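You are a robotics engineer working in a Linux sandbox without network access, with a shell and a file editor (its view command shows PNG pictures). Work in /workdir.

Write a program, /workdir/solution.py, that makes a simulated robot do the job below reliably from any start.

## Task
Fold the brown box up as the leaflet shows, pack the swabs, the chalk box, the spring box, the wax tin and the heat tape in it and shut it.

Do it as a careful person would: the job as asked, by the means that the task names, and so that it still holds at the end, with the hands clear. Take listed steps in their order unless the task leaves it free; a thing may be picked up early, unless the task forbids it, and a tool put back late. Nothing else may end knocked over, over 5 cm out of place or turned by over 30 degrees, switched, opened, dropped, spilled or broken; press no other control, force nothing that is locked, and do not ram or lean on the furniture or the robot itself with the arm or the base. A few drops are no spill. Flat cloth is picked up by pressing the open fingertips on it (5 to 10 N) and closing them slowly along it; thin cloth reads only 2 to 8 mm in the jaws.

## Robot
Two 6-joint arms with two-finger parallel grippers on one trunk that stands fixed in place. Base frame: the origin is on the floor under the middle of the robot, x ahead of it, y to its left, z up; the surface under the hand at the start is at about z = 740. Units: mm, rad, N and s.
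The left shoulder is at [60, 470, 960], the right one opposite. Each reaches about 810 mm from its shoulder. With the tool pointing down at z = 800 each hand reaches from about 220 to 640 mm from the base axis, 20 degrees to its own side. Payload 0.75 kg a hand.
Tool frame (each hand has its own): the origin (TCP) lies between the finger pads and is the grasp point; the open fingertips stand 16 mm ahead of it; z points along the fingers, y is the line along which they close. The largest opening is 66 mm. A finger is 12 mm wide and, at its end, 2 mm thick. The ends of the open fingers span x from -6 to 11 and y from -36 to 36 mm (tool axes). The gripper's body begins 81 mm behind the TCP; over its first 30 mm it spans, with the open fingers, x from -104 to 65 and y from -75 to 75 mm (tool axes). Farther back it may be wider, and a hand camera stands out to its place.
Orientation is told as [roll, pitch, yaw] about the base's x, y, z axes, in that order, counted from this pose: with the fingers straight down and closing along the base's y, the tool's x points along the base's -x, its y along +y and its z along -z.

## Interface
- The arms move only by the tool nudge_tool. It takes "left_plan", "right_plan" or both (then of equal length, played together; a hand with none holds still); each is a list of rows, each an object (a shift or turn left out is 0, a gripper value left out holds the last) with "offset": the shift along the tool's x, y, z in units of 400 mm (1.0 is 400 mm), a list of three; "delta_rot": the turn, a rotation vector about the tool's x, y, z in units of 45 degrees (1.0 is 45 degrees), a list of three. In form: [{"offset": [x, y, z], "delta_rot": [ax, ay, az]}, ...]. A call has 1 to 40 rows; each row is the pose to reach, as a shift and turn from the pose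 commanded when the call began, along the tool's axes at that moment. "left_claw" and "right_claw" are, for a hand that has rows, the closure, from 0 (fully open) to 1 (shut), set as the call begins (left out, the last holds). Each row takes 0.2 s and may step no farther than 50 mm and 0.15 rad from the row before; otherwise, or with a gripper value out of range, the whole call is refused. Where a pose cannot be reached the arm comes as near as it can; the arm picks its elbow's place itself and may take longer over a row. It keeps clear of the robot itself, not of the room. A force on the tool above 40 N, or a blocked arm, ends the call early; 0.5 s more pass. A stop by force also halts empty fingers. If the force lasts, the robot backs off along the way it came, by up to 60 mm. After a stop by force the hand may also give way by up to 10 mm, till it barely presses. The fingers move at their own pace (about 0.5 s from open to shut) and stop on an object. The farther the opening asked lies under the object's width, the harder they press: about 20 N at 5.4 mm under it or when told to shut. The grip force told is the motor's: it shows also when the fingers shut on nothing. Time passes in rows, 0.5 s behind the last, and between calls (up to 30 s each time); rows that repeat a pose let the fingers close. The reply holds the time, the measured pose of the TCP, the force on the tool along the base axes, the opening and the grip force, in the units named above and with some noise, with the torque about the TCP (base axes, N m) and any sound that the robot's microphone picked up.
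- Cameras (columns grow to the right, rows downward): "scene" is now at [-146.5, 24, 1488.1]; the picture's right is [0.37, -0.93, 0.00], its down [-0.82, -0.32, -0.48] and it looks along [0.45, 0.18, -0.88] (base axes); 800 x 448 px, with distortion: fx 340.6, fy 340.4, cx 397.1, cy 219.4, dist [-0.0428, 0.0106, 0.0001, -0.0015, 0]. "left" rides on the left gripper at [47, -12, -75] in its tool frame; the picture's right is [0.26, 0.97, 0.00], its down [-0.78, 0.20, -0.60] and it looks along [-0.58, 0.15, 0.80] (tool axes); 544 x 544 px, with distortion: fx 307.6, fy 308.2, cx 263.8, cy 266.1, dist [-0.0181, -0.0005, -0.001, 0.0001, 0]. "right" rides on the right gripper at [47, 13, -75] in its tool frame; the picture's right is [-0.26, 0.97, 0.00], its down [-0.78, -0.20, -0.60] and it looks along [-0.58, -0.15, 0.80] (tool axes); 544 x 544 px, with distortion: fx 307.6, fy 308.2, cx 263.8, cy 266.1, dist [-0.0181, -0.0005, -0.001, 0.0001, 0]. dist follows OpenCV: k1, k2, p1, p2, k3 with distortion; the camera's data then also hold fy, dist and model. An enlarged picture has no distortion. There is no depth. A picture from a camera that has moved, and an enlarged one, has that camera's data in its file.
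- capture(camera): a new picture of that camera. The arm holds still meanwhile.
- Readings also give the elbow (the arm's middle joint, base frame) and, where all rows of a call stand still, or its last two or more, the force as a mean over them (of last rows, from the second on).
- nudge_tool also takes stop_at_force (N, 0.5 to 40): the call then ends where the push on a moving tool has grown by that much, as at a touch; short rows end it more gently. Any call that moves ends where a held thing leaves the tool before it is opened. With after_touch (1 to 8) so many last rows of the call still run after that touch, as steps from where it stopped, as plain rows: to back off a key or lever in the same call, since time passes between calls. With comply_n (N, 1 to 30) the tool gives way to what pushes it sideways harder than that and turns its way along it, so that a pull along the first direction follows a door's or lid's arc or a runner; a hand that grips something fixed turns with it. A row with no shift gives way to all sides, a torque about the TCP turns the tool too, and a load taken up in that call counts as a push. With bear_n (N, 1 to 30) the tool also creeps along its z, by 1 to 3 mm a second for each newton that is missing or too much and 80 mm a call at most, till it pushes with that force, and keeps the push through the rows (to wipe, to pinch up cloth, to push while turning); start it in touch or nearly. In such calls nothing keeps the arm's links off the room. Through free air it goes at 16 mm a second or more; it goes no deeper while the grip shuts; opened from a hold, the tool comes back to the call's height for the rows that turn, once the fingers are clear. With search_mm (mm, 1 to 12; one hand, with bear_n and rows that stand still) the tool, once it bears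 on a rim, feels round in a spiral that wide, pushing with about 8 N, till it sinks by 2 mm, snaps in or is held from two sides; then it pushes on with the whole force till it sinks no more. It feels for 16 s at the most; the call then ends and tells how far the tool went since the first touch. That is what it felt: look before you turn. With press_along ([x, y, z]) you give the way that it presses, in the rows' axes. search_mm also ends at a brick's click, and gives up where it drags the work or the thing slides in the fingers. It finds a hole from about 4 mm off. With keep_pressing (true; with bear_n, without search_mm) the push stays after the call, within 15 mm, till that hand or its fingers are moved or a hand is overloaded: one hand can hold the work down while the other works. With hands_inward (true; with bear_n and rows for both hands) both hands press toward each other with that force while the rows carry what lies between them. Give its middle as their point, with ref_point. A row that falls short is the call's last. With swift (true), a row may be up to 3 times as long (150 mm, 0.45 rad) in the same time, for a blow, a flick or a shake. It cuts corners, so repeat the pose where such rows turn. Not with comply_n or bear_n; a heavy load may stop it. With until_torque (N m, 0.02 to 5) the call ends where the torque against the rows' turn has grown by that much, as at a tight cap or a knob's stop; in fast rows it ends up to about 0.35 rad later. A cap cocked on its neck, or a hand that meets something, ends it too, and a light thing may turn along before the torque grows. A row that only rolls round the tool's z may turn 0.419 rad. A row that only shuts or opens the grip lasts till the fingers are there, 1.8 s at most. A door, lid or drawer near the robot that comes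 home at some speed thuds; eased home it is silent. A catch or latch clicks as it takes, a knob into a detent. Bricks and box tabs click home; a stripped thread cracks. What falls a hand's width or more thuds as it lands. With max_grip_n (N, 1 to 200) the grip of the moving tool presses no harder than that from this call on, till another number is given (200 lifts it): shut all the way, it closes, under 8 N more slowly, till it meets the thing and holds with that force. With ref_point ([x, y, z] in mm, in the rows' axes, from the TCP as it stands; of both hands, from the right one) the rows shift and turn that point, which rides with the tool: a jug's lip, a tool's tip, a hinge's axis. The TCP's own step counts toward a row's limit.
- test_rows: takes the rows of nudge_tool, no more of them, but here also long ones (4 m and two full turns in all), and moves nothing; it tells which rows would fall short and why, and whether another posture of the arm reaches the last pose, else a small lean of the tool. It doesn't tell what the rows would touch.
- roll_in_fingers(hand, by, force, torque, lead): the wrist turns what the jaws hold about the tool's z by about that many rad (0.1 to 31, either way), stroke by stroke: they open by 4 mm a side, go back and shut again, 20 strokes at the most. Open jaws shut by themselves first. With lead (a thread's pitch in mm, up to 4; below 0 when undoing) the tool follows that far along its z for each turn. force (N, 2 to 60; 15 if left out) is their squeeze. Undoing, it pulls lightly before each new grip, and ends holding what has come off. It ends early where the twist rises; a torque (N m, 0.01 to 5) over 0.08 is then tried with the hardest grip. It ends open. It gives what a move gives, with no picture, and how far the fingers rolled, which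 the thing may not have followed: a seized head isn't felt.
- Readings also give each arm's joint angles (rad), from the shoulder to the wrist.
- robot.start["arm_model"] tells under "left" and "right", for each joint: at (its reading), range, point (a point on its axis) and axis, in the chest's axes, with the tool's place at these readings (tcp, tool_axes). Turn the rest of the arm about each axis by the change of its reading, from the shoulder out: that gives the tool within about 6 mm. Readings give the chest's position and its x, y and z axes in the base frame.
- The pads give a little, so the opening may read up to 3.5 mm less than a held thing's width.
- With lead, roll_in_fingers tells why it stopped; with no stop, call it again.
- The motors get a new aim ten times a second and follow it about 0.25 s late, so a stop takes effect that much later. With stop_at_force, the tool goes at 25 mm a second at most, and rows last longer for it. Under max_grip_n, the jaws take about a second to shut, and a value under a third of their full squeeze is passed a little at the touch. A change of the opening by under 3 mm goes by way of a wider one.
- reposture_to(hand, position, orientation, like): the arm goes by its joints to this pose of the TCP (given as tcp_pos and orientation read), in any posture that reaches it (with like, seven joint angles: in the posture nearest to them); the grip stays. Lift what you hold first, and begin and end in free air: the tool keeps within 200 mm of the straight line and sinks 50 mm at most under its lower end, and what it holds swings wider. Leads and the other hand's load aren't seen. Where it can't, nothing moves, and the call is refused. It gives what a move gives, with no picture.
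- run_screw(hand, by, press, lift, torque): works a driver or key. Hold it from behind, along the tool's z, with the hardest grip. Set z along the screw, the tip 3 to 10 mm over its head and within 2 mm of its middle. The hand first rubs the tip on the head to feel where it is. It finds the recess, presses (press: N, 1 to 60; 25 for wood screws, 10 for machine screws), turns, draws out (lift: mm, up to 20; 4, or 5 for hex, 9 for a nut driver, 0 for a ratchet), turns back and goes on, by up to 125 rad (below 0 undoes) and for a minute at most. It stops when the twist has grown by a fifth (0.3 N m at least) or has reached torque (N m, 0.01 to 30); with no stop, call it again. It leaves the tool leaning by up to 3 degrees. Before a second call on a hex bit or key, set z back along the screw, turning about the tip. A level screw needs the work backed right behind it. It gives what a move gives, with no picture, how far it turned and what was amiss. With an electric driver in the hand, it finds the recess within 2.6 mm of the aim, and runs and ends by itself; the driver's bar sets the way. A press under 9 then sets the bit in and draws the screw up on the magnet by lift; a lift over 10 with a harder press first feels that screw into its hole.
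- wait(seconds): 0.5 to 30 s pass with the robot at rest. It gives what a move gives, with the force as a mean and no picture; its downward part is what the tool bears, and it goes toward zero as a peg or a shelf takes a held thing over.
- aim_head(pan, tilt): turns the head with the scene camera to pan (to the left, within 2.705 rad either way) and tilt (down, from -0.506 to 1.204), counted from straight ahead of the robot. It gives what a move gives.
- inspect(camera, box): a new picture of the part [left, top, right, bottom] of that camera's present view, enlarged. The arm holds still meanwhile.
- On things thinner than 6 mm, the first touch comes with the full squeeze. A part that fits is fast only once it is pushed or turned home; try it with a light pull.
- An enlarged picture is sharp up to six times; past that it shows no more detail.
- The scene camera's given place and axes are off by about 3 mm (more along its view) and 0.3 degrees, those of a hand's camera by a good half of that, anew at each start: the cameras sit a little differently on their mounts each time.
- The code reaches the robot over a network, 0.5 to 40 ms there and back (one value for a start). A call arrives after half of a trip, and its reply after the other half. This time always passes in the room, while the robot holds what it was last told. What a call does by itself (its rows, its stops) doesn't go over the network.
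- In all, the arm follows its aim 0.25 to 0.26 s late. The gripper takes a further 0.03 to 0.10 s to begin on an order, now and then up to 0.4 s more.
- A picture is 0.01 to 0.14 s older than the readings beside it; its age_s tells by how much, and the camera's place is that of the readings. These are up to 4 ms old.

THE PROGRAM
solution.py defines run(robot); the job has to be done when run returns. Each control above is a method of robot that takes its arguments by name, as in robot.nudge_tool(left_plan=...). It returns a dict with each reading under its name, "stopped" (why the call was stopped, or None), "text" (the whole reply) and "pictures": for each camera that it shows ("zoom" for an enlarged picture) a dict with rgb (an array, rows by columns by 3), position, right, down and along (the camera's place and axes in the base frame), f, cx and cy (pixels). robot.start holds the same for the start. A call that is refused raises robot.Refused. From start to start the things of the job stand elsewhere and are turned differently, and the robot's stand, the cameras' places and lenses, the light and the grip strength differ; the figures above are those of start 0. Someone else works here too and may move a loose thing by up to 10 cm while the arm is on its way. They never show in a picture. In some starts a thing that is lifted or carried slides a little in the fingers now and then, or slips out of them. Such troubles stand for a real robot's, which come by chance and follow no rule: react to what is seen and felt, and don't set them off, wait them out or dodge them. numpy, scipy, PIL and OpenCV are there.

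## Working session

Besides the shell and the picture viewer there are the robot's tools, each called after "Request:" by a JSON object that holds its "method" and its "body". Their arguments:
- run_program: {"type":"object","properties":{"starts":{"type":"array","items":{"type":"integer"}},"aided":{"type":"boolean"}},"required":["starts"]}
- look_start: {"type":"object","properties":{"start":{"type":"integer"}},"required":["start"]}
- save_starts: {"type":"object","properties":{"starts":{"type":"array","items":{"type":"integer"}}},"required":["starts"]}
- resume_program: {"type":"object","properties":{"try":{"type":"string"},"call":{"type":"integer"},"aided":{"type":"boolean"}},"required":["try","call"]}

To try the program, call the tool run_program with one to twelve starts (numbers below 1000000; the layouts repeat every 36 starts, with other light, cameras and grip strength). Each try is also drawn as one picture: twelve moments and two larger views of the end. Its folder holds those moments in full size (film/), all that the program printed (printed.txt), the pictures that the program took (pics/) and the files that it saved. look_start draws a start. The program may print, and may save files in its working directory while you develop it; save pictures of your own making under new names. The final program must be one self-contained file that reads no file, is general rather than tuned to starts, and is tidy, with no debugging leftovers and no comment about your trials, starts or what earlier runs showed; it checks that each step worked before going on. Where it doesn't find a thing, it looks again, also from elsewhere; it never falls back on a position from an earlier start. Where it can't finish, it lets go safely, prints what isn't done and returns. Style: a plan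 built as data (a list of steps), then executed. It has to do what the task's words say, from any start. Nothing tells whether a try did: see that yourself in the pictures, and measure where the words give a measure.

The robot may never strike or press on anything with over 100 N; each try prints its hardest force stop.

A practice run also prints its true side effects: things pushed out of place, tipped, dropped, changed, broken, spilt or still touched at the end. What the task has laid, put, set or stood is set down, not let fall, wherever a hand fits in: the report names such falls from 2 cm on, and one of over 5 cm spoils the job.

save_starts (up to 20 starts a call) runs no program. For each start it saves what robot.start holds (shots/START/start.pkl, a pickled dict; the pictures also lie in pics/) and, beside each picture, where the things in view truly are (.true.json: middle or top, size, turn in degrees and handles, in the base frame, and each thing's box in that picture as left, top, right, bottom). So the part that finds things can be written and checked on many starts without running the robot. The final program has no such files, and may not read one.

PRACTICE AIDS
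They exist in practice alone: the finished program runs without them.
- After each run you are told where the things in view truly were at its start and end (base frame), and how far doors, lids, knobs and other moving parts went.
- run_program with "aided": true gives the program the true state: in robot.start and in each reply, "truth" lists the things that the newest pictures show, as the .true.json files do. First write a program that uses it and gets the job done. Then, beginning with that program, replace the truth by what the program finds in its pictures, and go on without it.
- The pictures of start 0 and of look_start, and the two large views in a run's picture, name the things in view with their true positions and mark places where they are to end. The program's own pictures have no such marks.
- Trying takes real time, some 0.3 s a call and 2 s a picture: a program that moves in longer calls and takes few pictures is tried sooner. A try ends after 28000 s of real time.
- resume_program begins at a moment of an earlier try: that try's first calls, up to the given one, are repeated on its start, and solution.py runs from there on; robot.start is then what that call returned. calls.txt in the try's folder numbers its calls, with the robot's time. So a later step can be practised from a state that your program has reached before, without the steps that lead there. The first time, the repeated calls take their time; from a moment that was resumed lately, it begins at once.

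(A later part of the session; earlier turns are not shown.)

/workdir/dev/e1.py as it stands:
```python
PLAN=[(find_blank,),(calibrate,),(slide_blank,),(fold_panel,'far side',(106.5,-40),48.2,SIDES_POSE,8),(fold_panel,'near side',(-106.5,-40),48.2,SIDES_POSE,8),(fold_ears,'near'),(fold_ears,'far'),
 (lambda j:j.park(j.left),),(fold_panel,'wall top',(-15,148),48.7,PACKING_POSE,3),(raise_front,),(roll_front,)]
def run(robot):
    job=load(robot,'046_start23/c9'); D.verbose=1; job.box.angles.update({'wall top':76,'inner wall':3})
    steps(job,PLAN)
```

```bash
cd /workdir && ls && ls runs | tail -8 && wc -l src/*.py dev/*.py && cat mk.sh && cat src/s5_fold.py
```

```text
dev
mk.sh
pics
runs
shots
solution.py
src
start0
043_start23
043_start3
043_start31
043_start6
044_start23
045_start23
046_start23
047_start23
  119 src/s1_kin.py
  239 src/s2_arm.py
  245 src/s3_vision.py
  147 src/s4_job.py
  228 src/s5_fold.py
   98 dev/arm0.py
  118 dev/arm1.py
   65 dev/base0.py
   34 dev/dbg.py
   30 dev/dry.py
    5 dev/e1.py
   54 dev/exp.py
   85 dev/hooks.py
   14 dev/plot.py
    9 dev/showlog.py
   26 dev/t1.py
   13 dev/t2.py
   42 dev/vis0.py
 1571 total
cd /workdir; cat src/s*.py dev/hooks.py dev/e1.py > solution.py
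# ---------------------------------------------------------------- folding

SIDES_POSE = (414, -212, 0)        # here the right hand reaches both side walls
PACKING_POSE = (390, -95, 8)       # here the left hand reaches the front wall and the floor


def check(holds, complaint):
    if not holds:
        raise Failed(complaint)


def easiest(arm, place, rot):
    """The tool axes, or the same with the fingers swapped, whichever twists the wrist less."""
    options = [(abs(q[5]), k) for k in (1, -1) for q in [arm.posture(place, rot * (k, k, 1))] if q is not None]
    if not options:
        raise Unreachable(f'the {arm.name} hand cannot reach {np.round(place)}')
    return rot * (min(options)[1], min(options)[1], 1)


def hover(job, arm, pose_for, width=OPEN):
    """Goes to pose_for() and measures the box from there; follows it if it has been moved meanwhile."""
    for _ in range(3):
        arm.travel(*pose_for(), width=width)
        if job.track(arm) < 15:
            return
    raise Failed('the box does not stay in its place')


def pin(job, arm, x, y, lean, toward, force=17):
    """Holds a flat part of the box down with both fingertips, side by side across the box."""
    def pose(z):
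        yaw = job.box.pose[2] + toward
        return job.box.at(x, y, z), downward(yaw, lean, yaw)

    arm.work_with()
    hover(job, arm, lambda: pose(80))
    arm.press(*pose(CARD + 5 * sind(lean)), force)


def lift_off(arm, height=80):
    arm.shift(Z * (TABLE + height - arm.aim[0][2]), speed=120, push=0 * Z)


def slide_blank(job):
    """Slides the flat box, with two fingertips on its middle, to where the far side wall is in reach."""
    arm = job.right
    for _ in range(4):
        way = np.r_[SIDES_POSE[:2] - job.box.pose[:2], 0] - X * (8 + 0.9 * max(job.box.pose[2], 0))
        if abs(way[0]) < 14 and abs(way[1]) < 25:
            return
        pin(job, arm, 0, -70, 0, 0, force=16)
        arm.shift(way, push=arm.push + 3 * unit(way))
        lift_off(arm)
        job.box.pose[:2] += way[:2]
        job.track(arm)
    raise Failed('the flat box does not slide into reach')


class Crease:
    """The right hand's work on an outer panel that is hinged to a part lying flat.

    Places are (out, up) from the crease; a roll tilts the hand about the crease, over the flat part.
    """

    def __init__(self, job, name, spot, length):
        self.job, self.arm, self.name, self.spot, self.length = job, job.right, name, np.r_[spot, 0], length
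        self.arm.work_with()
        self.side = 1
        self.side = np.sign(easiest(self.arm, self.at(0, 20), self.rot(0))[:, 1] @ self.out)

    @property
    def out(self):
        return self.job.box.rot @ PANELS[self.name][2]

    @property
    def angle(self):
        return self.job.box.angles[self.name]

    def at(self, out, up):
        return self.job.box.at(*self.spot) + self.out * out + Z * up

    def rot(self, roll):
        return frame(self.out * sind(roll) - Z * cosd(roll), self.side * (self.out * cosd(roll) + Z * sind(roll)))

    def pose(self, out, up, roll):
        return self.at(out, up), self.rot(roll)

    def measure(self, expected):
        self.job.box.angles[self.name] = expected
        self.job.track(self.arm, (self.name,))

    def prise(self, rolls=(18, 42), expected=31, overhang=0):
        """One fingertip holds the flat part down while the other takes the panel up by its edge, stroke by stroke."""
        arm, middle = self.arm, self.length + 3 - OPEN / 2
        arm.work_with()
        if overhang:
            arm.move(self.pose(middle + overhang, 70, 0), self.pose(middle + overhang, 14, -2))
        arm.press(*self.pose(middle, 1.8, -2), 24)
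        arm.shift(-3 * self.out, width=45, push=arm.push - 4 * self.out, grip=13)
        arm.work_with(-self.side * (arm.width / 2 + 1))
        heel = arm.aim[0]
        arm.move((heel, self.rot(rolls[0])), spin=20)
        for roll in rolls[1:]:
            self.job.wait(0.5)
            arm.move((heel, self.rot(-2.5)), width=OPEN, spin=20)
            arm.move((heel - self.out, self.rot(-1.5)), width=30, grip=9)
            arm.move((heel - 6 * self.out, self.rot(roll)), spin=25)
        self.job.wait(1)
        arm.move((heel + 8 * Z, self.rot(25)), width=OPEN, push=0 * Z)
        arm.work_with()
        arm.move(self.pose(self.length - 25, 45 + 4 * overhang, 0), grip=200, spin=40)
        self.measure(expected)

    def grip(self):
        """Takes the raised panel between the jaws; the working point is then on the crease."""
        arm, height = self.arm, self.length * sind(self.angle)
        if self.angle > 60:
            up = self.length - 22
            arm.approach(self.pose(5, up, -10))
            arm.stay(width=0)
        else:
            out, up = self.length * cosd(self.angle) - 0.27 * height + 4, self.length - height + 3
            arm.work_with(self.side * (out / 2 + 5))
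            arm.approach(self.pose(out + 11, 35, -15), self.pose(out + 3, 12, -15), self.pose(out, 3, -15), width=out + 11)
            arm.work_with()
            arm.stay(width=0)
            arm.move(self.pose(8, up, -10), speed=30)
        check(arm.width > 1, f'the {self.name} is not between the jaws')
        arm.work_with(z=up)

    def let_go(self):
        self.arm.work_with()
        self.arm.move(self.pose(-5, self.length - 5, 10), self.pose(-15, 90, 0), width=OPEN, spin=40, push=0 * Z)


def fold_panel(job, name, spot, length, carry_to, hold):
    """Raises an outer panel, carries the box by it to a pose, and bends it far enough over to stay up."""
    crease, arm = Crease(job, name, spot, length), job.right
    hover(job, arm, lambda: crease.pose(length - 30, 80, 0))
    for _ in range(3):
        if crease.angle < 22:
            crease.prise()
    check(crease.angle >= 22, f'the {name} does not come up')
    crease.grip()
    job.box.pose = np.array(carry_to, float)
    arm.approach(crease.pose(0, 2.5, 0))
    arm.move(crease.pose(0, 2.5, 48))
    job.wait(hold)
    arm.move(crease.pose(0, 2.5, 0), spin=40)
    crease.let_go()
    crease.measure(78)
    check(crease.angle > 65, f'the {name} does not stay up')


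def fold_ear(job, name):
    """Takes an upright ear between the jaws and turns it inward about its crease."""
    arm, (across, along) = job.right, np.sign(PANELS[name][1][:2])

    def pose(angle, up=24):
        way = job.box.rot @ (-across * sind(angle), along * cosd(angle), 0)
        return job.box.at(108 * across, 93.2 * along, up) + 34 * way, frame(way * 0.18 - Z, across * np.cross(way, Z))

    start = job.box.angles[name]
    arm.work_with()
    hover(job, arm, lambda: pose(start, 85), width=38)
    arm.approach(pose(start))
    arm.stay(width=0)
    check(arm.width > 1, f'the {name} is not between the jaws')
    arm.move(*[pose(angle) for angle in np.linspace(start, 146, 12)], spin=42)
    job.wait(1.5)
    check(arm.width > 1, f'the {name} has slipped from the jaws')
    arm.move(*[pose(angle) for angle in np.linspace(135, 85, 5)], spin=42)
    job.box.angles[name] = 80
    arm.move(pose(85, 85), width=38, speed=90)


def fold_ears(job, side):
    """The left hand holds the front flap down while the right folds the two ears of one side wall."""
    pin(job, job.left, 58 if side == 'near' else -40, 180, 35, -90)
    for end in ('back', 'front'):
        fold_ear(job, f'{side} {end} ear')
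    job.right.shift(-90 * Y, speed=150)
    lift_off(job.left)


def raise_front(job):
    """Prises the front wall up, so that a finger gets under it."""
    crease = Crease(job, 'front wall', (-10, 96.6), 50)
    hover(job, job.right, lambda: crease.pose(30, 90, 0))
    crease.prise((25, 42, 42), 42, overhang=14)
    check(crease.angle > 25, 'the front wall does not come up')


def roll_front(job):
    """One left finger holds the front wall up, the other rolls the inner wall over the ears; both pinch it home."""
    arm = job.left

    def jaws(front, top, inner, back=0):
        """Pose and width that put the fingertips on both walls when these stand at the given angles."""
        frames = Box(job.box.pose, {**job.box.angles, 'front wall': front, 'wall top': top, 'inner wall': inner}).frames()
        outside, inside = (frames[name][0] @ (0, y, -0.5) + frames[name][1]
                           for name, y in (('front wall', 121), ('inner wall', 185)))
        _, across, up = (inside - outside) @ job.box.rot
        lean = np.clip(np.degrees(np.arctan2(up, -across)), 0, 48)
        rot = downward(job.box.pose[2], lean, job.box.pose[2] - 90)
        width = min(50, (outside - inside) @ rot[:, 1])
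        return (inside + rot @ (0, width / 2, -back), rot), width

    start = job.box.angles['front wall']
    pin(job, job.right, 0, -70, 35, 90, force=20)
    arm.work_with()
    hover(job, arm, lambda: jaws(start, 70, 0, back=35)[0], 50)
    arm.approach(jaws(start, 70, 0, back=6)[0])
    arm.move(*[jaws(front, 90, 0)[0] for front in np.linspace(start + 10, 91, 5)], speed=35)
    snap(job, 'roll', job.box.at(0, 90, 20))
    for inner in (15, 30, 45, 60, 75):
        pose, width = jaws(91, 90, inner)
        arm.move(pose, width=width + 2, speed=25)
        snap(job, 'roll', job.box.at(0, 90, 20))
    arm.move((job.box.at(0, 93.2, 18), pose[1]), width=0)
    snap(job, 'roll', job.box.at(0, 90, 20))
    arm.stay(width=30)
    lift_off(arm, 100)
    snap(job, 'roll', job.box.at(0, 90, 20))
    snap(job, 'roll', cam='right')
    lift_off(job.right)
```

```bash
cd /workdir && cat src/s1_kin.py src/s2_arm.py
```

```text
"""Folds the mailer box, packs the five things into it and shuts it (units: mm, degrees, N, s)."""
import cv2
import numpy as np
from scipy.ndimage import map_coordinates
from scipy.spatial import cKDTree
from scipy.spatial.transform import Rotation

TABLE = 740.0
X, Y, Z = np.eye(3)


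class Failed(Exception):
    """A step did not have the effect that it should have."""


class Unreachable(Failed):
    """No posture of the arm gives the pose."""


# ---------------------------------------------------------------- geometry

def sind(a):
    return np.sin(np.radians(a))


def cosd(a):
    return np.cos(np.radians(a))


def norm(v):
    return float(np.linalg.norm(v))


def unit(v):
    return np.asarray(v, float) / norm(v)


def wrap(angle, period=360):
    return (angle + period / 2) % period - period / 2


def exp_rot(vector):
    return cv2.Rodrigues(np.asarray(vector, float))[0]


def log_rot(matrix):
    return Rotation.from_matrix(matrix).as_rotvec()


def turn(axis, degrees):
    return exp_rot(np.radians(degrees) * np.asarray(axis, float))


def frame(z, y):
    """Tool axes with the fingers along z that close along (about) y."""
    z = unit(z)
    x = unit(np.cross(y, z))
    return np.array([x, np.cross(z, x), z]).T


# ---------------------------------------------------------------- kinematics (joints in rad)

SIDE = {'left': -1, 'right': 1}
SHOULDER = {'left': np.array([60., 470, 960]), 'right': np.array([60., -470, 960])}
UPPER_ARM, FOREARM, HAND = np.array([60., 0, 300]), 300.0, 199.7
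JOINT_LOW = np.array([-0.9, -1.815, 0.3, -3.054, -1.8326, -3.054])
JOINT_HIGH = np.array([1.6, 1.2217, 3.0, 3.054, 2.199, 3.054])
LINK_MASSES = [(1, (20.7, 0, 226.5), 0.79), (2, (0, 0, 105.7), 0.32), (3, (0, 0, -48.7), 0.41),
               (4, (0, 0, 46.7), 0.115), (5, (-20, 0, 110), 0.6)]
FINGERS_DOWN = np.diag([-1., 1, -1])


def links(hand, q):
    """For each joint a point on its axis, the axis, and the axes of the link behind it."""
    point, rot, out = SHOULDER[hand], np.eye(3), []
    roll = SIDE[hand] * Z
    for angle, axis, link in zip(q, (roll, Y, Y, roll, Y, roll), (0 * Z, 0 * Z, UPPER_ARM, FOREARM * Z, 0 * Z, 0 * Z)):
        point = point + rot @ link
        rot = rot @ exp_rot(axis * angle)
        out.append((point, rot @ axis, rot))
    return [np.array(part) for part in zip(*out)]


def forward(hand, q):
    points, _, rots = links(hand, q)
    return points[5] + rots[5][:, 2] * HAND, rots[5]


def jacobian(hand, q, lever=0 * Z):
    """Jacobian of the point that lies at `lever` (tool axes) from the TCP."""
    points, axes, rots = links(hand, q)
    return np.vstack([np.cross(axes, points[5] + rots[5] @ (HAND * Z + lever) - points).T, axes.T])


def inverse(hand, tcp, rot):
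    """The elbow-up posture with little forearm roll that reaches the pose, or None."""
    wrist = tcp - rot[:, 2] * HAND - SHOULDER[hand]
    far, upper, side = norm(wrist), norm(UPPER_ARM), SIDE[hand]
    if not 50 < far < upper + FOREARM - 0.5:
        return None
    waist, kink = np.arctan2(wrist[1], wrist[0]), np.arctan2(UPPER_ARM[0], UPPER_ARM[2])
    lean = np.arctan2(norm(wrist[:2]), wrist[2]) - np.arccos((upper**2 + far**2 - FOREARM**2) / (2 * upper * far))
    bend = np.pi - np.arccos((upper**2 + FOREARM**2 - far**2) / (2 * upper * FOREARM))
    m = (exp_rot(Z * waist) @ exp_rot(Y * (lean + bend))).T @ rot
    flip = 1 if m[0, 2] > -0.3 * abs(m[1, 2]) else -1
    q = np.array([side * waist, lean - kink, bend + kink, side * np.arctan2(flip * m[1, 2], flip * m[0, 2]),
                  flip * np.arccos(np.clip(m[2, 2], -1, 1)), side * np.arctan2(flip * m[2, 1], -flip * m[2, 0])])
    return q if np.all(q >= JOINT_LOW) and np.all(q <= JOINT_HIGH) else None


def gravity_torque(hand, q):
    points, axes, rots = links(hand, q)
    torque = np.zeros(6)
    for k, centre, mass in LINK_MASSES:
        arm = points[k] + rots[k] @ centre - points[:k + 1]
        torque[:k + 1] += (np.cross(arm, -9.81e-3 * mass * Z) * axes[:k + 1]).sum(1)
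    return torque


# ---------------------------------------------------------------- moving

FINGERTIPS = np.array([3.8, 0, 15.3])                    # middle of the fingers' ends, tool axes
OPEN = 66.0
GIVE = np.radians([0.9, 0.22, 0.25, 0.5, 0.6, 1.1])      # how far a joint yields to 1 N m from outside
SAG = np.radians([0, 0.175, 0.14, 0.6, 0.7, 0.5])        # ... and to 1 N m of the arm's weight
LAG = np.radians([0.1, 0.25, 0.22, 0.2, 0.26, 0.25])     # how far friction leaves it behind
LAG_BY_LOAD = np.radians([0, 0.09, 0.1, 0, 0, 0])
ROW_TIME = 0.2


def eased(postures, times):
    """Resamples a joint path to rows that speed up and slow down gently."""
    count = int(np.ceil(times[-1] / ROW_TIME + 2.6))
    k = np.arange(count)
    speed = np.minimum(1, np.minimum((k + 1) / 2, ((count - k) / 4.2) ** 1.5))
    when = np.cumsum(speed) / speed.sum() * times[-1]
    return list(np.array([np.interp(when, times, joint) for joint in np.transpose(postures)]).T)


class Arm:
    """One soft arm.  Poses are those of the working point, which lies at `point` from the fingertips."""

    def __init__(self, rig, name, reply):
        self.rig, self.name = rig, name
        self.offsets, self.tips = np.zeros(6), FINGERTIPS
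        self.camera = CAMERA_PLACE[name], CAMERA_AXES[name]
        self.point, self.push = np.zeros(3), np.zeros(3)
        self.heading, self.run, self.bias, self.trim = np.zeros(6), np.zeros(6), np.zeros((2, 6)), np.zeros(6)
        self.read(reply)
        self.lose_aim()

    def read(self, reply):
        q = np.array(reply[self.name + '_joint angles'])[[0, 1, 3, 4, 5, 6]]
        self.told = (np.array(reply[self.name + '_tcp_pos']),
                     Rotation.from_euler('xyz', reply[self.name + '_orientation']).as_matrix() @ FINGERS_DOWN)
        # The angles are rounded more coarsely than the pose, so the pose refines them.
        tcp, rot = forward(self.name, q)
        weights = np.r_[8, 8, 8, 1500, 1500, 1500]
        gap = np.r_[self.told[0] - tcp, log_rot(self.told[1] @ rot.T)] * weights
        slope = jacobian(self.name, q) * weights[:, None]
        self.q = q + np.linalg.solve(slope.T @ slope + 1500**2 * np.eye(6), slope.T @ gap)
        self.force, self.width = np.array(reply[self.name + '_force']), reply[self.name + '_width']

    def lose_aim(self):
        """After a stop the robot aims at about the measured pose, but not exactly."""
        self.sent, self.goal, self.order = self.told, self.q, self.q
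        self.heading, self.push, self.trim, self.lost = np.zeros(6), np.zeros(3), np.zeros(6), True

    def regain_aim(self):
        """Makes the robot's aim known again; only in free air."""
        tcp, rot = self.sent = forward(self.name, self.order)
        angles = Rotation.from_matrix(rot @ FINGERS_DOWN).as_euler('xyz')
        self.rig.call('reposture_to', hand=self.name, position=tcp.tolist(), orientation=angles.tolist(),
                      like=np.insert(self.order, 2, 0).tolist())
        self.lost = False

    def work_with(self, y=0.0, z=0.0):
        self.point = np.array([0, y, z], float)

    def pose_at(self, q):
        tcp, rot = forward(self.name, q + self.offsets)
        return tcp + rot @ (self.tips + self.point), rot

    @property
    def pose(self):
        return self.pose_at(self.q)

    @property
    def aim(self):
        return self.pose_at(self.goal)

    def camera_at(self, q):
        tcp, rot = forward(self.name, q + self.offsets)
        return tcp + rot @ self.camera[0], rot @ self.camera[1]

    def posture(self, place, rot):
        q = inverse(self.name, place - rot @ (self.tips + self.point), rot)
        if q is None or np.any(q - self.offsets < JOINT_LOW) or np.any(q - self.offsets > JOINT_HIGH):
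            return None
        return q - self.offsets

    def _posture_near(self, place, rot, last):
        """The next posture along a path; damped, so that the forearm does not spin at a straight wrist."""
        weights, q = np.r_[1, 1, 1, 60, 60, 60], last
        for _ in range(3):
            now, axes = self.pose_at(q)
            slope = jacobian(self.name, q + self.offsets, self.tips + self.point) * weights[:, None]
            damping = np.diag([0.3, 0.3, 0.3, 0.1 + 150 * np.exp(-(q[4] / 0.3) ** 2), 0.1, 0.1])
            gap = np.r_[place - now, log_rot(rot @ axes.T)] * weights
            q = q + np.linalg.solve(slope.T @ slope + damping, slope.T @ gap - damping @ (q - last))
        if norm(gap[:3]) > 1 or np.any(q < JOINT_LOW) or np.any(q > JOINT_HIGH):
            raise Unreachable(f'the {self.name} hand cannot reach {np.round(place)}')
        return q

    def _order_for(self, q, push):
        """The angles to ask for, so that the arm comes to rest at q and pushes with `push`."""
        step, self.goal = q - self.goal, q
        self.run = np.where(step * self.run < 0, step, self.run + step)
        self.heading = np.clip(self.heading + step / np.radians(0.06), -1, 1)
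        if max(norm(push), norm(self.push)) > 14:
            self.heading = np.zeros(6)
        weight, share = gravity_torque(self.name, q), (1 + self.heading) / 2
        load = jacobian(self.name, q, self.tips + self.point)[:3].T @ push / 1000
        return (q - SAG * weight + self.heading * (LAG + LAG_BY_LOAD * np.abs(weight)) + GIVE * load
                + share * self.bias[1] + (1 - share) * self.bias[0] + self.trim)

    def _play(self, path, width=None, push=None, grip=None):
        push, poses = self.push if push is None else np.asarray(push, float), []
        for row, q in enumerate(path, 1):
            before = self.order
            self.order = self._order_for(q, self.push + (push - self.push) * min(1, row / min(3, len(path))))
            (a, rot_a), (b, rot_b) = forward(self.name, before), forward(self.name, self.order)
            parts = int(1 + max(norm(b - a) / 47, norm(log_rot(rot_a.T @ rot_b)) / 0.143))
            poses += [forward(self.name, before + (self.order - before) * k / parts) for k in range(1, parts + 1)]
        options = {} if grip is None else {'max_grip_n': grip}
        if width is not None:
            options[self.name + '_claw'] = float(np.clip(1 - width / OPEN, 0, 1))
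        while poses:
            (start, axes), rows = self.sent, []
            while poses and len(rows) < 40 and norm(log_rot(axes.T @ poses[0][1])) < 2.9:
                tcp, rot = self.sent = poses.pop(0)
                rows.append({'offset': (axes.T @ (tcp - start) / 400).tolist(),
                             'delta_rot': (log_rot(axes.T @ rot) / (np.pi / 4)).tolist()})
            self.rig.call('nudge_tool', **{self.name + '_plan': rows}, **options)
            options = {}
        self.push = push

    def _learn(self):
        """Learns from a move through free air how far each joint lags in each direction."""
        error = self.goal - self.q + self.trim
        for joint in np.flatnonzero((np.abs(self.run) > 0.03) & (np.abs(error) < 0.015) & (not self.lost)):
            self.bias[int(self.run[joint] > 0), joint] += 0.3 * error[joint]

    def move(self, *poses, speed=60, spin=30, **options):
        """Goes straight through the poses.  Options: width of the jaws, their grip, and the push to keep."""
        postures, times = [self.goal], [0]
        start, axes = self.aim
        for place, rot in poses:
            shift, twist = place - start, log_rot(axes.T @ rot)
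            parts = int(1 + max(norm(shift) / 8, np.degrees(norm(twist)) / 2.5))
            for k in range(1, parts + 1):
                postures.append(self._posture_near(start + shift * k / parts, axes @ exp_rot(twist * k / parts),
                                                   postures[-1]))
                times.append(times[-1] + max(norm(shift) / parts / speed, np.degrees(norm(twist)) / parts / spin,
                                             np.abs(postures[-1] - postures[-2]).max() / 0.8, 1e-4))
            start, axes = place, rot
        self._play(eased(postures, times), **options)

    def stay(self, **options):
        """Changes the jaws or the push without moving."""
        self._play([self.goal] * 2, **options)

    def swing(self, q, **options):
        """Goes to a posture by the joints, through free air."""
        if self.lost:
            self.regain_aim()
        way = [forward(self.name, self.goal + (q - self.goal) * t) for t in np.linspace(0, 1, 11)]
        time = 10 * max(max(norm(b[0] - a[0]) / 220, norm(log_rot(a[1].T @ b[1])) / 0.68) for a, b in zip(way, way[1:]))
        self.trim = np.zeros(6)
        self._play(eased([self.goal, q], [0, max(time, np.abs(q - self.goal).max() / 0.8, 1e-3)]), push=0 * Z, **options)
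        self._learn()

    def travel(self, place, rot, **options):
        q = self.posture(place, rot)
        if q is None:
            raise Unreachable(f'the {self.name} hand cannot reach {np.round(place)}')
        self.swing(q, **options)

    def approach(self, *poses, **options):
        """Like move, through free air, and then makes up for what the arm has stayed short or gone too far."""
        self.move(*poses, **options)
        self._learn()
        for _ in range(2):
            if norm(self.pose[0] - self.aim[0]) < 1.5:
                break
            error = np.clip(self.goal - self.q, -0.015, 0.015)
            back = (error * self.heading <= 0) & (np.abs(error) > 0.002)
            self.heading = np.where(back, np.sign(error), self.heading)
            self.trim = np.where(back, -0.6 * error, self.trim + 0.7 * error)
            self.stay()

    def press(self, place, rot, force):
        """Sets the working point down at the place and pushes down on it."""
        self.approach((place + 4 * Z, rot), speed=45)
        self.move((place - Z, rot), speed=15, push=-force * Z)
        self.goal = self._posture_near(self.pose[0], rot, self.goal)
        if self.force[2] < force - 3:
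            self.stay(push=self.push - Z * min(8, force - self.force[2]))

    def shift(self, by, **options):
        place, rot = self.aim
        self.move((place + by, rot), **options)


class Rig:
    """The robot: two arms and the cameras."""

    def __init__(self, robot):
        self.robot, self.sounds = robot, ''
        self.left, self.right = self.arms = [Arm(self, name, robot.start) for name in ('left', 'right')]
        self.head_error = np.zeros(6)

    def call(self, control, **arguments):
        try:
            reply = getattr(self.robot, control)(**arguments)
        except self.robot.Refused as refusal:
            raise Failed(f'{control} was refused: {refusal}') from None
        if 'left_tcp_pos' in reply:
            for arm in self.arms:
                arm.read(reply)
            if reply['stopped'] or 'out of reach' in reply['text']:
                for arm in self.arms:
                    arm.lose_aim()
                raise Failed(f"a move ended early: {reply['stopped'] or 'out of reach'}")
        return reply

    def wait(self, seconds):
        self.call('wait', seconds=seconds)

    def look(self, arm=None, part=None):
        """A View from the arm's camera or else the head's; `part` of the picture is enlarged."""
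        camera = arm.name if arm else 'scene'
        if part is None:
            picture = self.call('capture', camera=camera)['pictures'][camera]
        else:
            picture = self.call('inspect', camera=camera, box=[int(v) for v in part])['pictures']['zoom']
        view = View(picture, camera, arm.q if arm else None)
        self.place_camera(view)
        return view

    def place_camera(self, view):
        if view.camera == 'scene':
            view.place = view.given[0] + self.head_error[:3]
            view.axes = exp_rot(np.radians(self.head_error[3:])) @ view.given[1]
        else:
            view.place, view.axes = getattr(self, view.camera).camera_at(view.joints)
```

```bash
cd /workdir && cat src/s3_vision.py src/s4_job.py
```

```text
# ---------------------------------------------------------------- the box

CARD = 3.0


def _panels():
    """Name -> (parent, point on the crease, direction away from it, outline) on the flat blank.

    The origin is the middle of the floor, y points to the front wall and x to the far side.
    """
    def mirrored(*half):
        return list(half) + [(-x, y) for x, y in half[::-1]]

    panels = {
        'floor': (None, (0, 0), (0, 1), mirrored((106.5, -96.6), (106.5, 96.6))),
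        'front wall': ('floor', (0, 96.6), (0, 1), mirrored((108, 96.6), (108, 144.6))),
        'wall top': ('front wall', (0, 144.6), (0, 1), mirrored((104, 144.6), (103.6, 151.4))),
        'inner wall': ('wall top', (0, 151.4), (0, 1), mirrored((103.6, 151.4), (101, 196.7))),
        'back wall': ('floor', (0, -96.6), (0, -1), mirrored((106.5, -96.6), (106.5, -144.8))),
        'lid': ('back wall', (0, -144.8), (0, -1), mirrored((103, -144.8), (103, -327.5))),
        'flap': ('lid', (0, -327.5), (0, -1), mirrored((97.5, -327.5), (86, -367)))}
    for side, s in (('near', -1), ('far', 1)):
        for name, parent, point, away, outline in (
                ('side', 'floor', (106.5, 0), (1, 0), [(106.5, -93.7), (154.7, -93.7), (154.7, 93.7), (106.5, 93.7)]),
                ('front ear', side + ' side', (131, 93.2), (0, 1),
                 [(110, 93.2), (153, 93.2), (153, 133), (143, 152.5), (110, 152.5)]),
                ('back ear', side + ' side', (131, -93.2), (0, -1),
                 [(110, -93.2), (153, -93.2), (153, -129), (143, -149), (110, -149)]),
                ('tab', 'inner wall', (59, 196.7), (0, 1), [(41, 196), (77, 196), (75, 199.7), (43, 199.7)]),
                ('wing', 'lid', (103, -250), (1, 0), [(103, -151), (110, -153), (120, -160), (130, -171.5),
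                                                      (136, -181.5), (142, -195), (142, -305.5), (103, -321)])):
            flip = np.array([s, 1])
            panels[f'{side} {name}'] = (parent, point * flip, away * flip, outline * flip)
    return {name: (parent, np.r_[point, CARD / 2], np.r_[away, 0.], np.array(outline, float))
            for name, (parent, point, away, outline) in panels.items()}


def _rims():
    """Points along the rims of both faces of all panels: panel number, place and tangent."""
    rows = []
    for number, (_, _, _, outline) in enumerate(PANELS.values()):
        for a, b in zip(outline, np.roll(outline, -1, 0)):
            for t in np.linspace(0.002, 0.998, 2 + int(norm(b - a) / 4)):
                rows += [(number, np.r_[a + (b - a) * t, z], np.r_[unit(b - a), 0]) for z in (0, CARD)]
    return [np.array(part) for part in zip(*rows)]


PANELS = _panels()
RIM_PANEL, RIM_POINT, RIM_TANGENT = _rims()


class Box:
    """The place of the box (x, y, yaw) and the angles of its creases."""

    def __init__(self, pose, angles=None):
        self.pose = np.array(pose, float)
        self.angles = dict(angles or dict.fromkeys(PANELS, 0.0))

    @property
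    def rot(self):
        return turn(Z, self.pose[2])

    def at(self, x, y, z=0.0):
        return np.r_[self.pose[:2], TABLE] + self.rot @ np.array([x, y, z], float)

    def frames(self):
        """For each panel the rotation and shift that take the flat blank to the base frame."""
        out = {None: (self.rot, self.at(0, 0))}
        for name, (parent, point, away, _) in PANELS.items():
            rot, shift = out[parent]
            bent = rot @ turn((away[1], -away[0], 0), self.angles[name])
            out[name] = bent, shift + (rot - bent) @ point
        del out[None]
        return out

    def rims(self, pick=slice(None), step=0.0):
        rots, shifts = (np.array(part)[RIM_PANEL[pick]] for part in zip(*self.frames().values()))
        return np.einsum('nij,nj->ni', rots, RIM_POINT[pick] + step * RIM_TANGENT[pick]) + shifts


# ---------------------------------------------------------------- seeing

CAMERA_PLACE = {'left': np.array([47.2, -12.4, -75.2]), 'right': np.array([47.2, 12.4, -76.0])}
CAMERA_AXES = {'left': exp_rot(np.radians([-31.16, -23.97, 72.43])),
               'right': exp_rot(np.radians([-25.69, -33.36, 100.79]))}


class View:
    """A picture without lens distortion, with its camera's place and the card and table in it."""

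    def __init__(self, picture, camera, joints=None):
        self.camera, self.joints = camera, joints
        self.given = np.array(picture['position']), np.array([picture[k] for k in ('right', 'down', 'along')]).T
        self.place, self.axes = self.given
        self.f, self.centre = picture['f'], np.array([picture['cx'], picture['cy']])
        rgb = np.asarray(picture['rgb'], np.float32)
        if picture.get('dist') is not None:
            lens, ideal = (np.array([[self.f, 0, self.centre[0]], [0, fy, self.centre[1]], [0, 0, 1]])
                           for fy in (picture.get('fy', self.f), self.f))
            rgb = cv2.undistort(rgb, lens, np.array(picture['dist'], float), None, ideal)
        self.rgb = cv2.GaussianBlur(rgb, (0, 0), max(0.8, self.f / 900))
        self._sort_colours()
        self.edges, self.normals = self._card_edges()

    def _sort_colours(self):
        logs = np.log(self.rgb + 8)
        warm, green = logs[..., 0] - logs[..., 2], logs[..., 1] - (logs[..., 0] + logs[..., 2]) / 2
        light = self.rgb.mean(-1)
        brown = (warm > 0.3) & (warm < 1.0) & (np.abs(green - 0.08) < 0.12) & (light > 60)
        brown = cv2.morphologyEx(brown.astype(np.uint8), cv2.MORPH_OPEN, np.ones((7, 7)))
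        grey = (np.abs(warm + 0.05) < 0.22) & (np.abs(green) < 0.1) & (light > 95)
        around = grey & (cv2.dilate(brown, np.ones((41, 41))) > 0)
        sample = around if around.sum() > 300 else grey if grey.any() else light >= 0
        self.warm, self.green = warm - np.median(warm[sample]), green - np.median(green[sample])
        self.light = light / np.median(light[sample])
        self.level = np.median(self.warm[brown > 0]) / 2 if brown.any() else 0.3
        self.card = ((self.warm > self.level) & (self.warm < 3.4 * self.level) & (self.light > 0.22)
                     & (np.abs(self.green - 0.13 * self.warm) < 0.09))
        self.table = (np.abs(self.warm) < self.level) & (np.abs(self.green) < 0.09) & (self.light > 0.5)

    def _card_edges(self):
        """Points where card borders on the table, and the directions there that lead off the card."""
        over, points = self.warm - self.level, []
        for a, b, step in ((over[:-1], over[1:], (0, 1)), (over[:, :-1], over[:, 1:], (1, 0))):
            crossing = a * b < 0
            points.append(np.argwhere(crossing)[:, ::-1] + np.outer(a[crossing] / (a - b)[crossing], step))
        points = np.vstack(points)
        slope = np.gradient(cv2.GaussianBlur(over, (0, 0), 1.5))
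        normals = -np.array([map_coordinates(s, points.T[::-1], order=1) for s in slope[::-1]]).T
        normals /= np.linalg.norm(normals, axis=1, keepdims=True) + 1e-9
        keep, reach = np.ones(len(points), bool), max(1, self.f / 700)
        for mask, offset in ((self.card, -2.5), (self.card, -4), (self.table, 3.5), (self.table, 6)):
            keep &= map_coordinates(mask, (points + offset * reach * normals).T[::-1], order=0)
        keep = np.flatnonzero(keep)
        keep = keep[::1 + len(keep) // 1200]
        return points[keep], normals[keep]

    def project(self, points):
        local = (np.asarray(points, float) - self.place) @ self.axes
        return self.centre + self.f * local[..., :2] / np.maximum(local[..., 2:], 1e-3)

    def on_plane(self, pixels, z):
        """Where the rays through the pixels meet the level z."""
        pixels = np.atleast_2d(pixels)
        rays = np.c_[(pixels - self.centre) / self.f, np.ones(len(pixels))] @ self.axes.T
        return self.place + rays * ((z - self.place[2]) / np.minimum(rays[:, 2:], -1e-3))

    def silhouette(self, box):
        """The rim points on the outline of the box: their numbers, pixels and outward normals."""
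        points = box.rims()
        ahead = (points - self.place) @ self.axes[:, 2] > 20
        pixels = self.project(points)
        normals = (self.project(box.rims(step=0.1)) - pixels)[:, ::-1] * (1, -1)
        normals /= np.linalg.norm(normals, axis=1, keepdims=True) + 1e-12
        near = np.flatnonzero(ahead & np.all((pixels > -60) & (pixels < np.add(self.card.shape[::-1], 60)), 1))
        numbers, normals = np.r_[near, near], np.vstack([normals[near], -normals[near]])
        for panel in range(len(PANELS)):
            own = pixels[ahead & (RIM_PANEL == panel)].astype(np.float32)
            if len(own) > 2:
                hull = cv2.approxPolyDP(cv2.convexHull(own), 0.05, True)[:, 0].astype(float)
                sides = (np.roll(hull, -1, 0) - hull)[:, ::-1] * (1, -1)
                free = ((pixels[numbers] + 0.25 * normals) @ sides.T > (hull * sides).sum(1)).any(1)
                numbers, normals = numbers[free], normals[free]
        return numbers, pixels[numbers], normals

    def matches(self, box, reach):
        """Pairs the seen edges with the outline: rim numbers, seen pixels and normals."""
        numbers, pixels, normals = self.silhouette(box)
        if not len(numbers) or not len(self.edges):
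            return numbers[:0], pixels[:0], normals[:0]
        gap = 2 * self.f / norm(box.at(0, 0)[2] - self.place[2])
        weight = 2 * (reach + gap)
        distance, nearest = cKDTree(np.c_[pixels, weight * normals]).query(np.c_[self.edges, weight * self.normals])
        good = distance < 2.5 * reach + gap
        return numbers[nearest[good]], self.edges[good], normals[nearest[good]]

    def votes(self, box, panels=tuple(PANELS)):
        """How many points on the outline of these panels the picture bears out, and how many it belies."""
        numbers, pixels, normals = self.silhouette(box)
        own = np.isin(RIM_PANEL[numbers], [list(PANELS).index(name) for name in panels])
        reach = 4 * max(1, self.f / 600) * normals[own]
        inside, outside = (pixels[own] - reach).T[::-1], (pixels[own] + reach).T[::-1]
        card_in, table_in, card_out, table_out = (map_coordinates(mask, where, order=0)
                                                  for where in (inside, outside) for mask in (self.card, self.table))
        return np.array([np.sum(card_in & table_out), np.sum(table_in | card_out & ~self.covered(box, outside))])

    def covered(self, box, where):
        mask, points = np.zeros(self.card.shape, np.uint8), box.rims()
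        ahead = (points - self.place) @ self.axes[:, 2] > 20
        pixels = np.round(self.project(points[ahead])).astype(np.int32)
        for panel in np.unique(RIM_PANEL[ahead]):
            cv2.fillConvexPoly(mask, cv2.convexHull(pixels[RIM_PANEL[ahead] == panel]), 1)
        return map_coordinates(cv2.dilate(mask, np.ones((3, 3))), where, order=0) > 0


def fit_outline(views, model, spread, reaches):
    """Fits changes of parameters, each within about its `spread`, to the card's edges in the views.

    model(change) places the views' cameras and returns the Box.  `reaches` are the distances (in
    pixels of an unenlarged picture) over which edges are paired, round by round.  Returns the change
    and its standard deviation.
    """
    spread = np.asarray(spread, float)
    x = np.zeros(len(spread))
    zooms = [max(1, view.f / 600) for view in views]
    for reach in reaches:
        box = model(x * spread)
        pairs = [view.matches(box, reach * zoom) for view, zoom in zip(views, zooms)]

        def errors(values):
            rims = model(values * spread).rims()
            return [((view.project(rims[numbers]) - seen) * normals).sum(1) / zoom
                    for view, zoom, (numbers, seen, normals) in zip(views, zooms, pairs)]

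        error = np.concatenate(errors(x))
        slope = np.array([(np.concatenate(errors(x + 1e-3 * e)) - error) / 1e-3 for e in np.eye(len(x))]).T
        step = np.zeros(len(x))
        for _ in range(4):
            weights = 1 / (1 + (2 * (error + slope @ step) / reach) ** 2) / (4 * reach**2)
            stiffness = (slope.T * weights) @ slope + np.eye(len(x))
            step = -np.linalg.solve(stiffness, (slope.T * weights) @ error + x)
        x = x + step
    return x * spread, np.sqrt(np.diag(np.linalg.inv(stiffness))) * spread


def search_box(view, box, yaws):
    """The pose on the whole table at which the box's shadow-picture best covers the card in the view."""
    cell, corner, half = 4.0, np.array([-300., -1100]), 110
    grid = np.stack(np.meshgrid(np.arange(370), np.arange(450)), -1) * cell + corner
    pixels = view.project(np.dstack([grid, np.full(grid.shape[:2], TABLE + CARD)])).astype(np.float32)
    evidence = cv2.remap(view.card.astype(np.float32) - view.table, pixels, None, cv2.INTER_LINEAR)
    evidence[grid[..., 0] < 235] = 0
    found = []
    for yaw in yaws:
        flat = view.on_plane(view.project(Box([*box.pose[:2], yaw], box.angles).rims()), TABLE + CARD)
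        cells = np.round(((flat[:, :2] - box.pose[:2]) / cell + half) * 16).astype(np.int32)
        shape = np.zeros((2 * half + 1,) * 2, np.float32)
        for panel in range(len(PANELS)):
            cv2.fillConvexPoly(shape, cv2.convexHull(cells[RIM_PANEL == panel]), 1, shift=4)
        _, score, _, where = cv2.minMaxLoc(cv2.matchTemplate(evidence, shape, cv2.TM_CCORR))
        found.append((score / shape.sum(), *(corner + np.add(where, half) * cell), yaw))
    score, *pose = max(found)
    return score, np.array(pose)


# ---------------------------------------------------------------- finding the box

PARKED = np.array([0.0, -0.15, 1.75, 0, 1.5, 0])
HEAD = {'pan': -0.15, 'tilt': 0.92}


def downward(yaw, lean=0.0, toward=0.0):
    """Tool axes with the fingers down, closing across `yaw`, and pointing `lean` degrees to the bearing `toward`."""
    return turn((sind(toward), -cosd(toward), 0), lean) @ turn(Z, yaw) @ FINGERS_DOWN


def bearing(arm, place):
    way = place - SHOULDER[arm.name]
    return np.degrees(np.arctan2(way[1], way[0]))


def fingertip_error(arm, views):
    """How far (tool y and z) the open fingers' ends lie from where the arm's camera should see them."""
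    light = np.percentile([view.rgb.mean(-1) for view in views], 70, axis=0)
    place, axes = arm.camera
    ends, steps = [], np.linspace(-5, 5, 101)
    for side in (-1, 1):
        ys = side * (OPEN / 2 - steps)
        local = (np.array([[FINGERTIPS + (x, y, 0) for x in (-1.5, 0, 1.5)] for y in ys]) - place) @ axes
        pixels = views[0].centre + views[0].f * local[..., :2] / local[..., 2:]
        profile = map_coordinates(light, pixels.T[::-1], order=1).mean(0)
        ends.append(ys[np.argmax(profile > (profile[:10].mean() + profile[-10:].mean()) / 2)])
    middle = FINGERTIPS + Y * np.mean(ends)
    return np.clip(place + (middle - place) * OPEN / (ends[1] - ends[0]) - FINGERTIPS, -5, 5) * (0, 1, 1)


class Job(Rig):
    """The robot and what it knows of the box."""

    def __init__(self, robot):
        super().__init__(robot)
        self.box = self.overview = None
        self.doubt = {}

    def park(self, arm):
        arm.work_with()
        if arm.pose[0][2] < TABLE + 110:
            arm.shift(Z * (TABLE + 130 - arm.pose[0][2]), speed=150, push=0 * Z)
        if np.abs(arm.goal - PARKED).max() > 0.05:
            arm.swing(PARKED)

    def close_up(self, points):
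        """An enlarged picture of the points from the head."""
        pixels = self.overview.project(points)
        size = np.array(self.overview.card.shape[::-1])
        return self.look(part=np.r_[np.clip(pixels.min(0) - 14, 0, size - 40), np.clip(pixels.max(0) + 14, 40, size)])

    def track(self, arm=None, unsure=()):
        """Measures the box anew from the head and the arm's hand, also the angles of its raised panels.

        The panels in `unsure` may stand far from their expected angles.  Returns how far the box has moved.
        """
        before = self.box
        views = [self.close_up(before.rims())] + ([self.look(arm)] if arm else [])
        for again in (False, True):
            self.box = self._fitted(views, unsure)
            good, bad = sum(view.votes(self.box) for view in views)
            if good > 60 + 2.5 * bad:
                return float(np.linalg.norm(self.box.rims() - before.rims(), axis=1).mean())
            if not again:
                pose = search_box(self.look(), before, before.pose[2] + np.arange(-45, 46, 3))[1]
                self.box = Box(pose, before.angles)
                views[0] = self.close_up(self.box.rims())
        raise Failed('the box does not look as it should')

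    def _fitted(self, views, unsure):
        box = self.box
        names = [name for name, angle in box.angles.items() if name in unsure or angle > 5]

        def model(change):
            self.place_camera(views[0])
            views[0].place = views[0].place + np.r_[change[3:5], 0]
            return Box(box.pose + change[:3], {**box.angles, **{n: box.angles[n] + c for n, c in zip(names, change[5:])}})

        spread = [15, 15, 5, 1.5, 1.5] + [25 if name in unsure else 2 for name in names]
        change, deviation = fit_outline(views, model, spread, (14, 10, 7, 5, 3, 2, 1.5, 1))
        self.doubt = dict(zip(names, deviation[5:]))
        return model(change)

    def vantage(self, arm, height, yaw, lean, toward):
        """The posture with this height and attitude (counted from the arm's own bearing) that shows the blank best."""
        arm.work_with()
        outline = self.box.rims(self.overview.silhouette(self.box)[0])
        options = []
        for waist in SIDE[arm.name] * np.arange(-15, 66, 5):
            rot = downward(waist + yaw, lean, waist + toward)
            for radius in range(300, 700, 25):
                place = SHOULDER[arm.name] * (1, 1, 0) + (radius * cosd(waist), radius * sind(waist), TABLE + height)
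                body, q = place - 110 * rot[:, 2], arm.posture(place, rot)
                if q is not None and max(place[0], body[0]) < 510 and body[0] > (220 if body[2] > 950 else 300):
                    eye, axes = arm.camera_at(q)
                    x, y, z = ((outline - eye) @ axes).T
                    seen = (np.abs(x) < 0.8 * z) & (y > -0.8 * z) & (y < 0.2 * z - np.abs(x))
                    options.append((np.sum(z[seen] ** -0.7), tuple(q)))
        return np.array(max(options)[1])


def find_blank(job):
    """Looks over the table with both arms out of the way and finds the flat box."""
    for arm in job.arms:
        job.park(arm)
    job.call('aim_head', **HEAD)
    job.overview = job.look()
    score, pose = search_box(job.overview, Box((420, -200, 0)), range(-180, 180, 4))
    if score < 0.45:
        raise Failed('the flat box is not in view')
    job.box = Box(pose)
    view = job.close_up(job.box.rims())
    job.box = Box(pose + fit_outline([view], lambda change: Box(pose + change), (10, 10, 3), (8, 5, 3, 2, 1))[0])


def calibrate(job):
    """Measures the errors of the joint readings and cameras, with the flat box as the pattern."""
    box, views = job.box, [job.close_up(job.box.rims())]
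    for arm in job.arms:
        side = SIDE[arm.name]
        for height, yaw, lean, toward in ((150, 0, 50, 0), (110, 0, 10, 0), (120, 50, 25, 70), (130, 130, 25, 0),
                                          (240, 60, 5, 180), (130, -50, 20, -60)):
            arm.swing(job.vantage(arm, height, side * yaw, lean, side * toward), width=OPEN)
            arm.stay()
            views.append(job.look(arm))
        job.park(arm)

    def model(change):
        job.head_error = change[3:9]
        for hand, own in zip(job.arms, change[9:].reshape(2, 4, 3)):
            hand.offsets = np.radians(own[:2].ravel())
            hand.camera = CAMERA_PLACE[hand.name] + own[2], exp_rot(np.radians(own[3])) @ CAMERA_AXES[hand.name]
        for each in views:
            job.place_camera(each)
        return Box(box.pose + change[:3])

    spread = [10, 10, 2] + [3] * 3 + [0.3] * 3 + ([2, 1, 1, 4, 3, 3] + [1.5, 1.5, 2] + [0.15] * 3) * 2
    job.box = model(fit_outline(views, model, spread, (20, 20, 14, 10, 7, 5, 3, 2, 1.5, 1, 1))[0])
    for arm in job.arms:
        own = [view for view in views if view.camera == arm.name]
        good, bad = sum(view.votes(job.box) for view in own)
        if len(own) < 3 or good < 6 * bad:
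            raise Failed(f'the pictures from the {arm.name} hand do not fit the flat box')
        arm.tips = FINGERTIPS + fingertip_error(arm, own)
```

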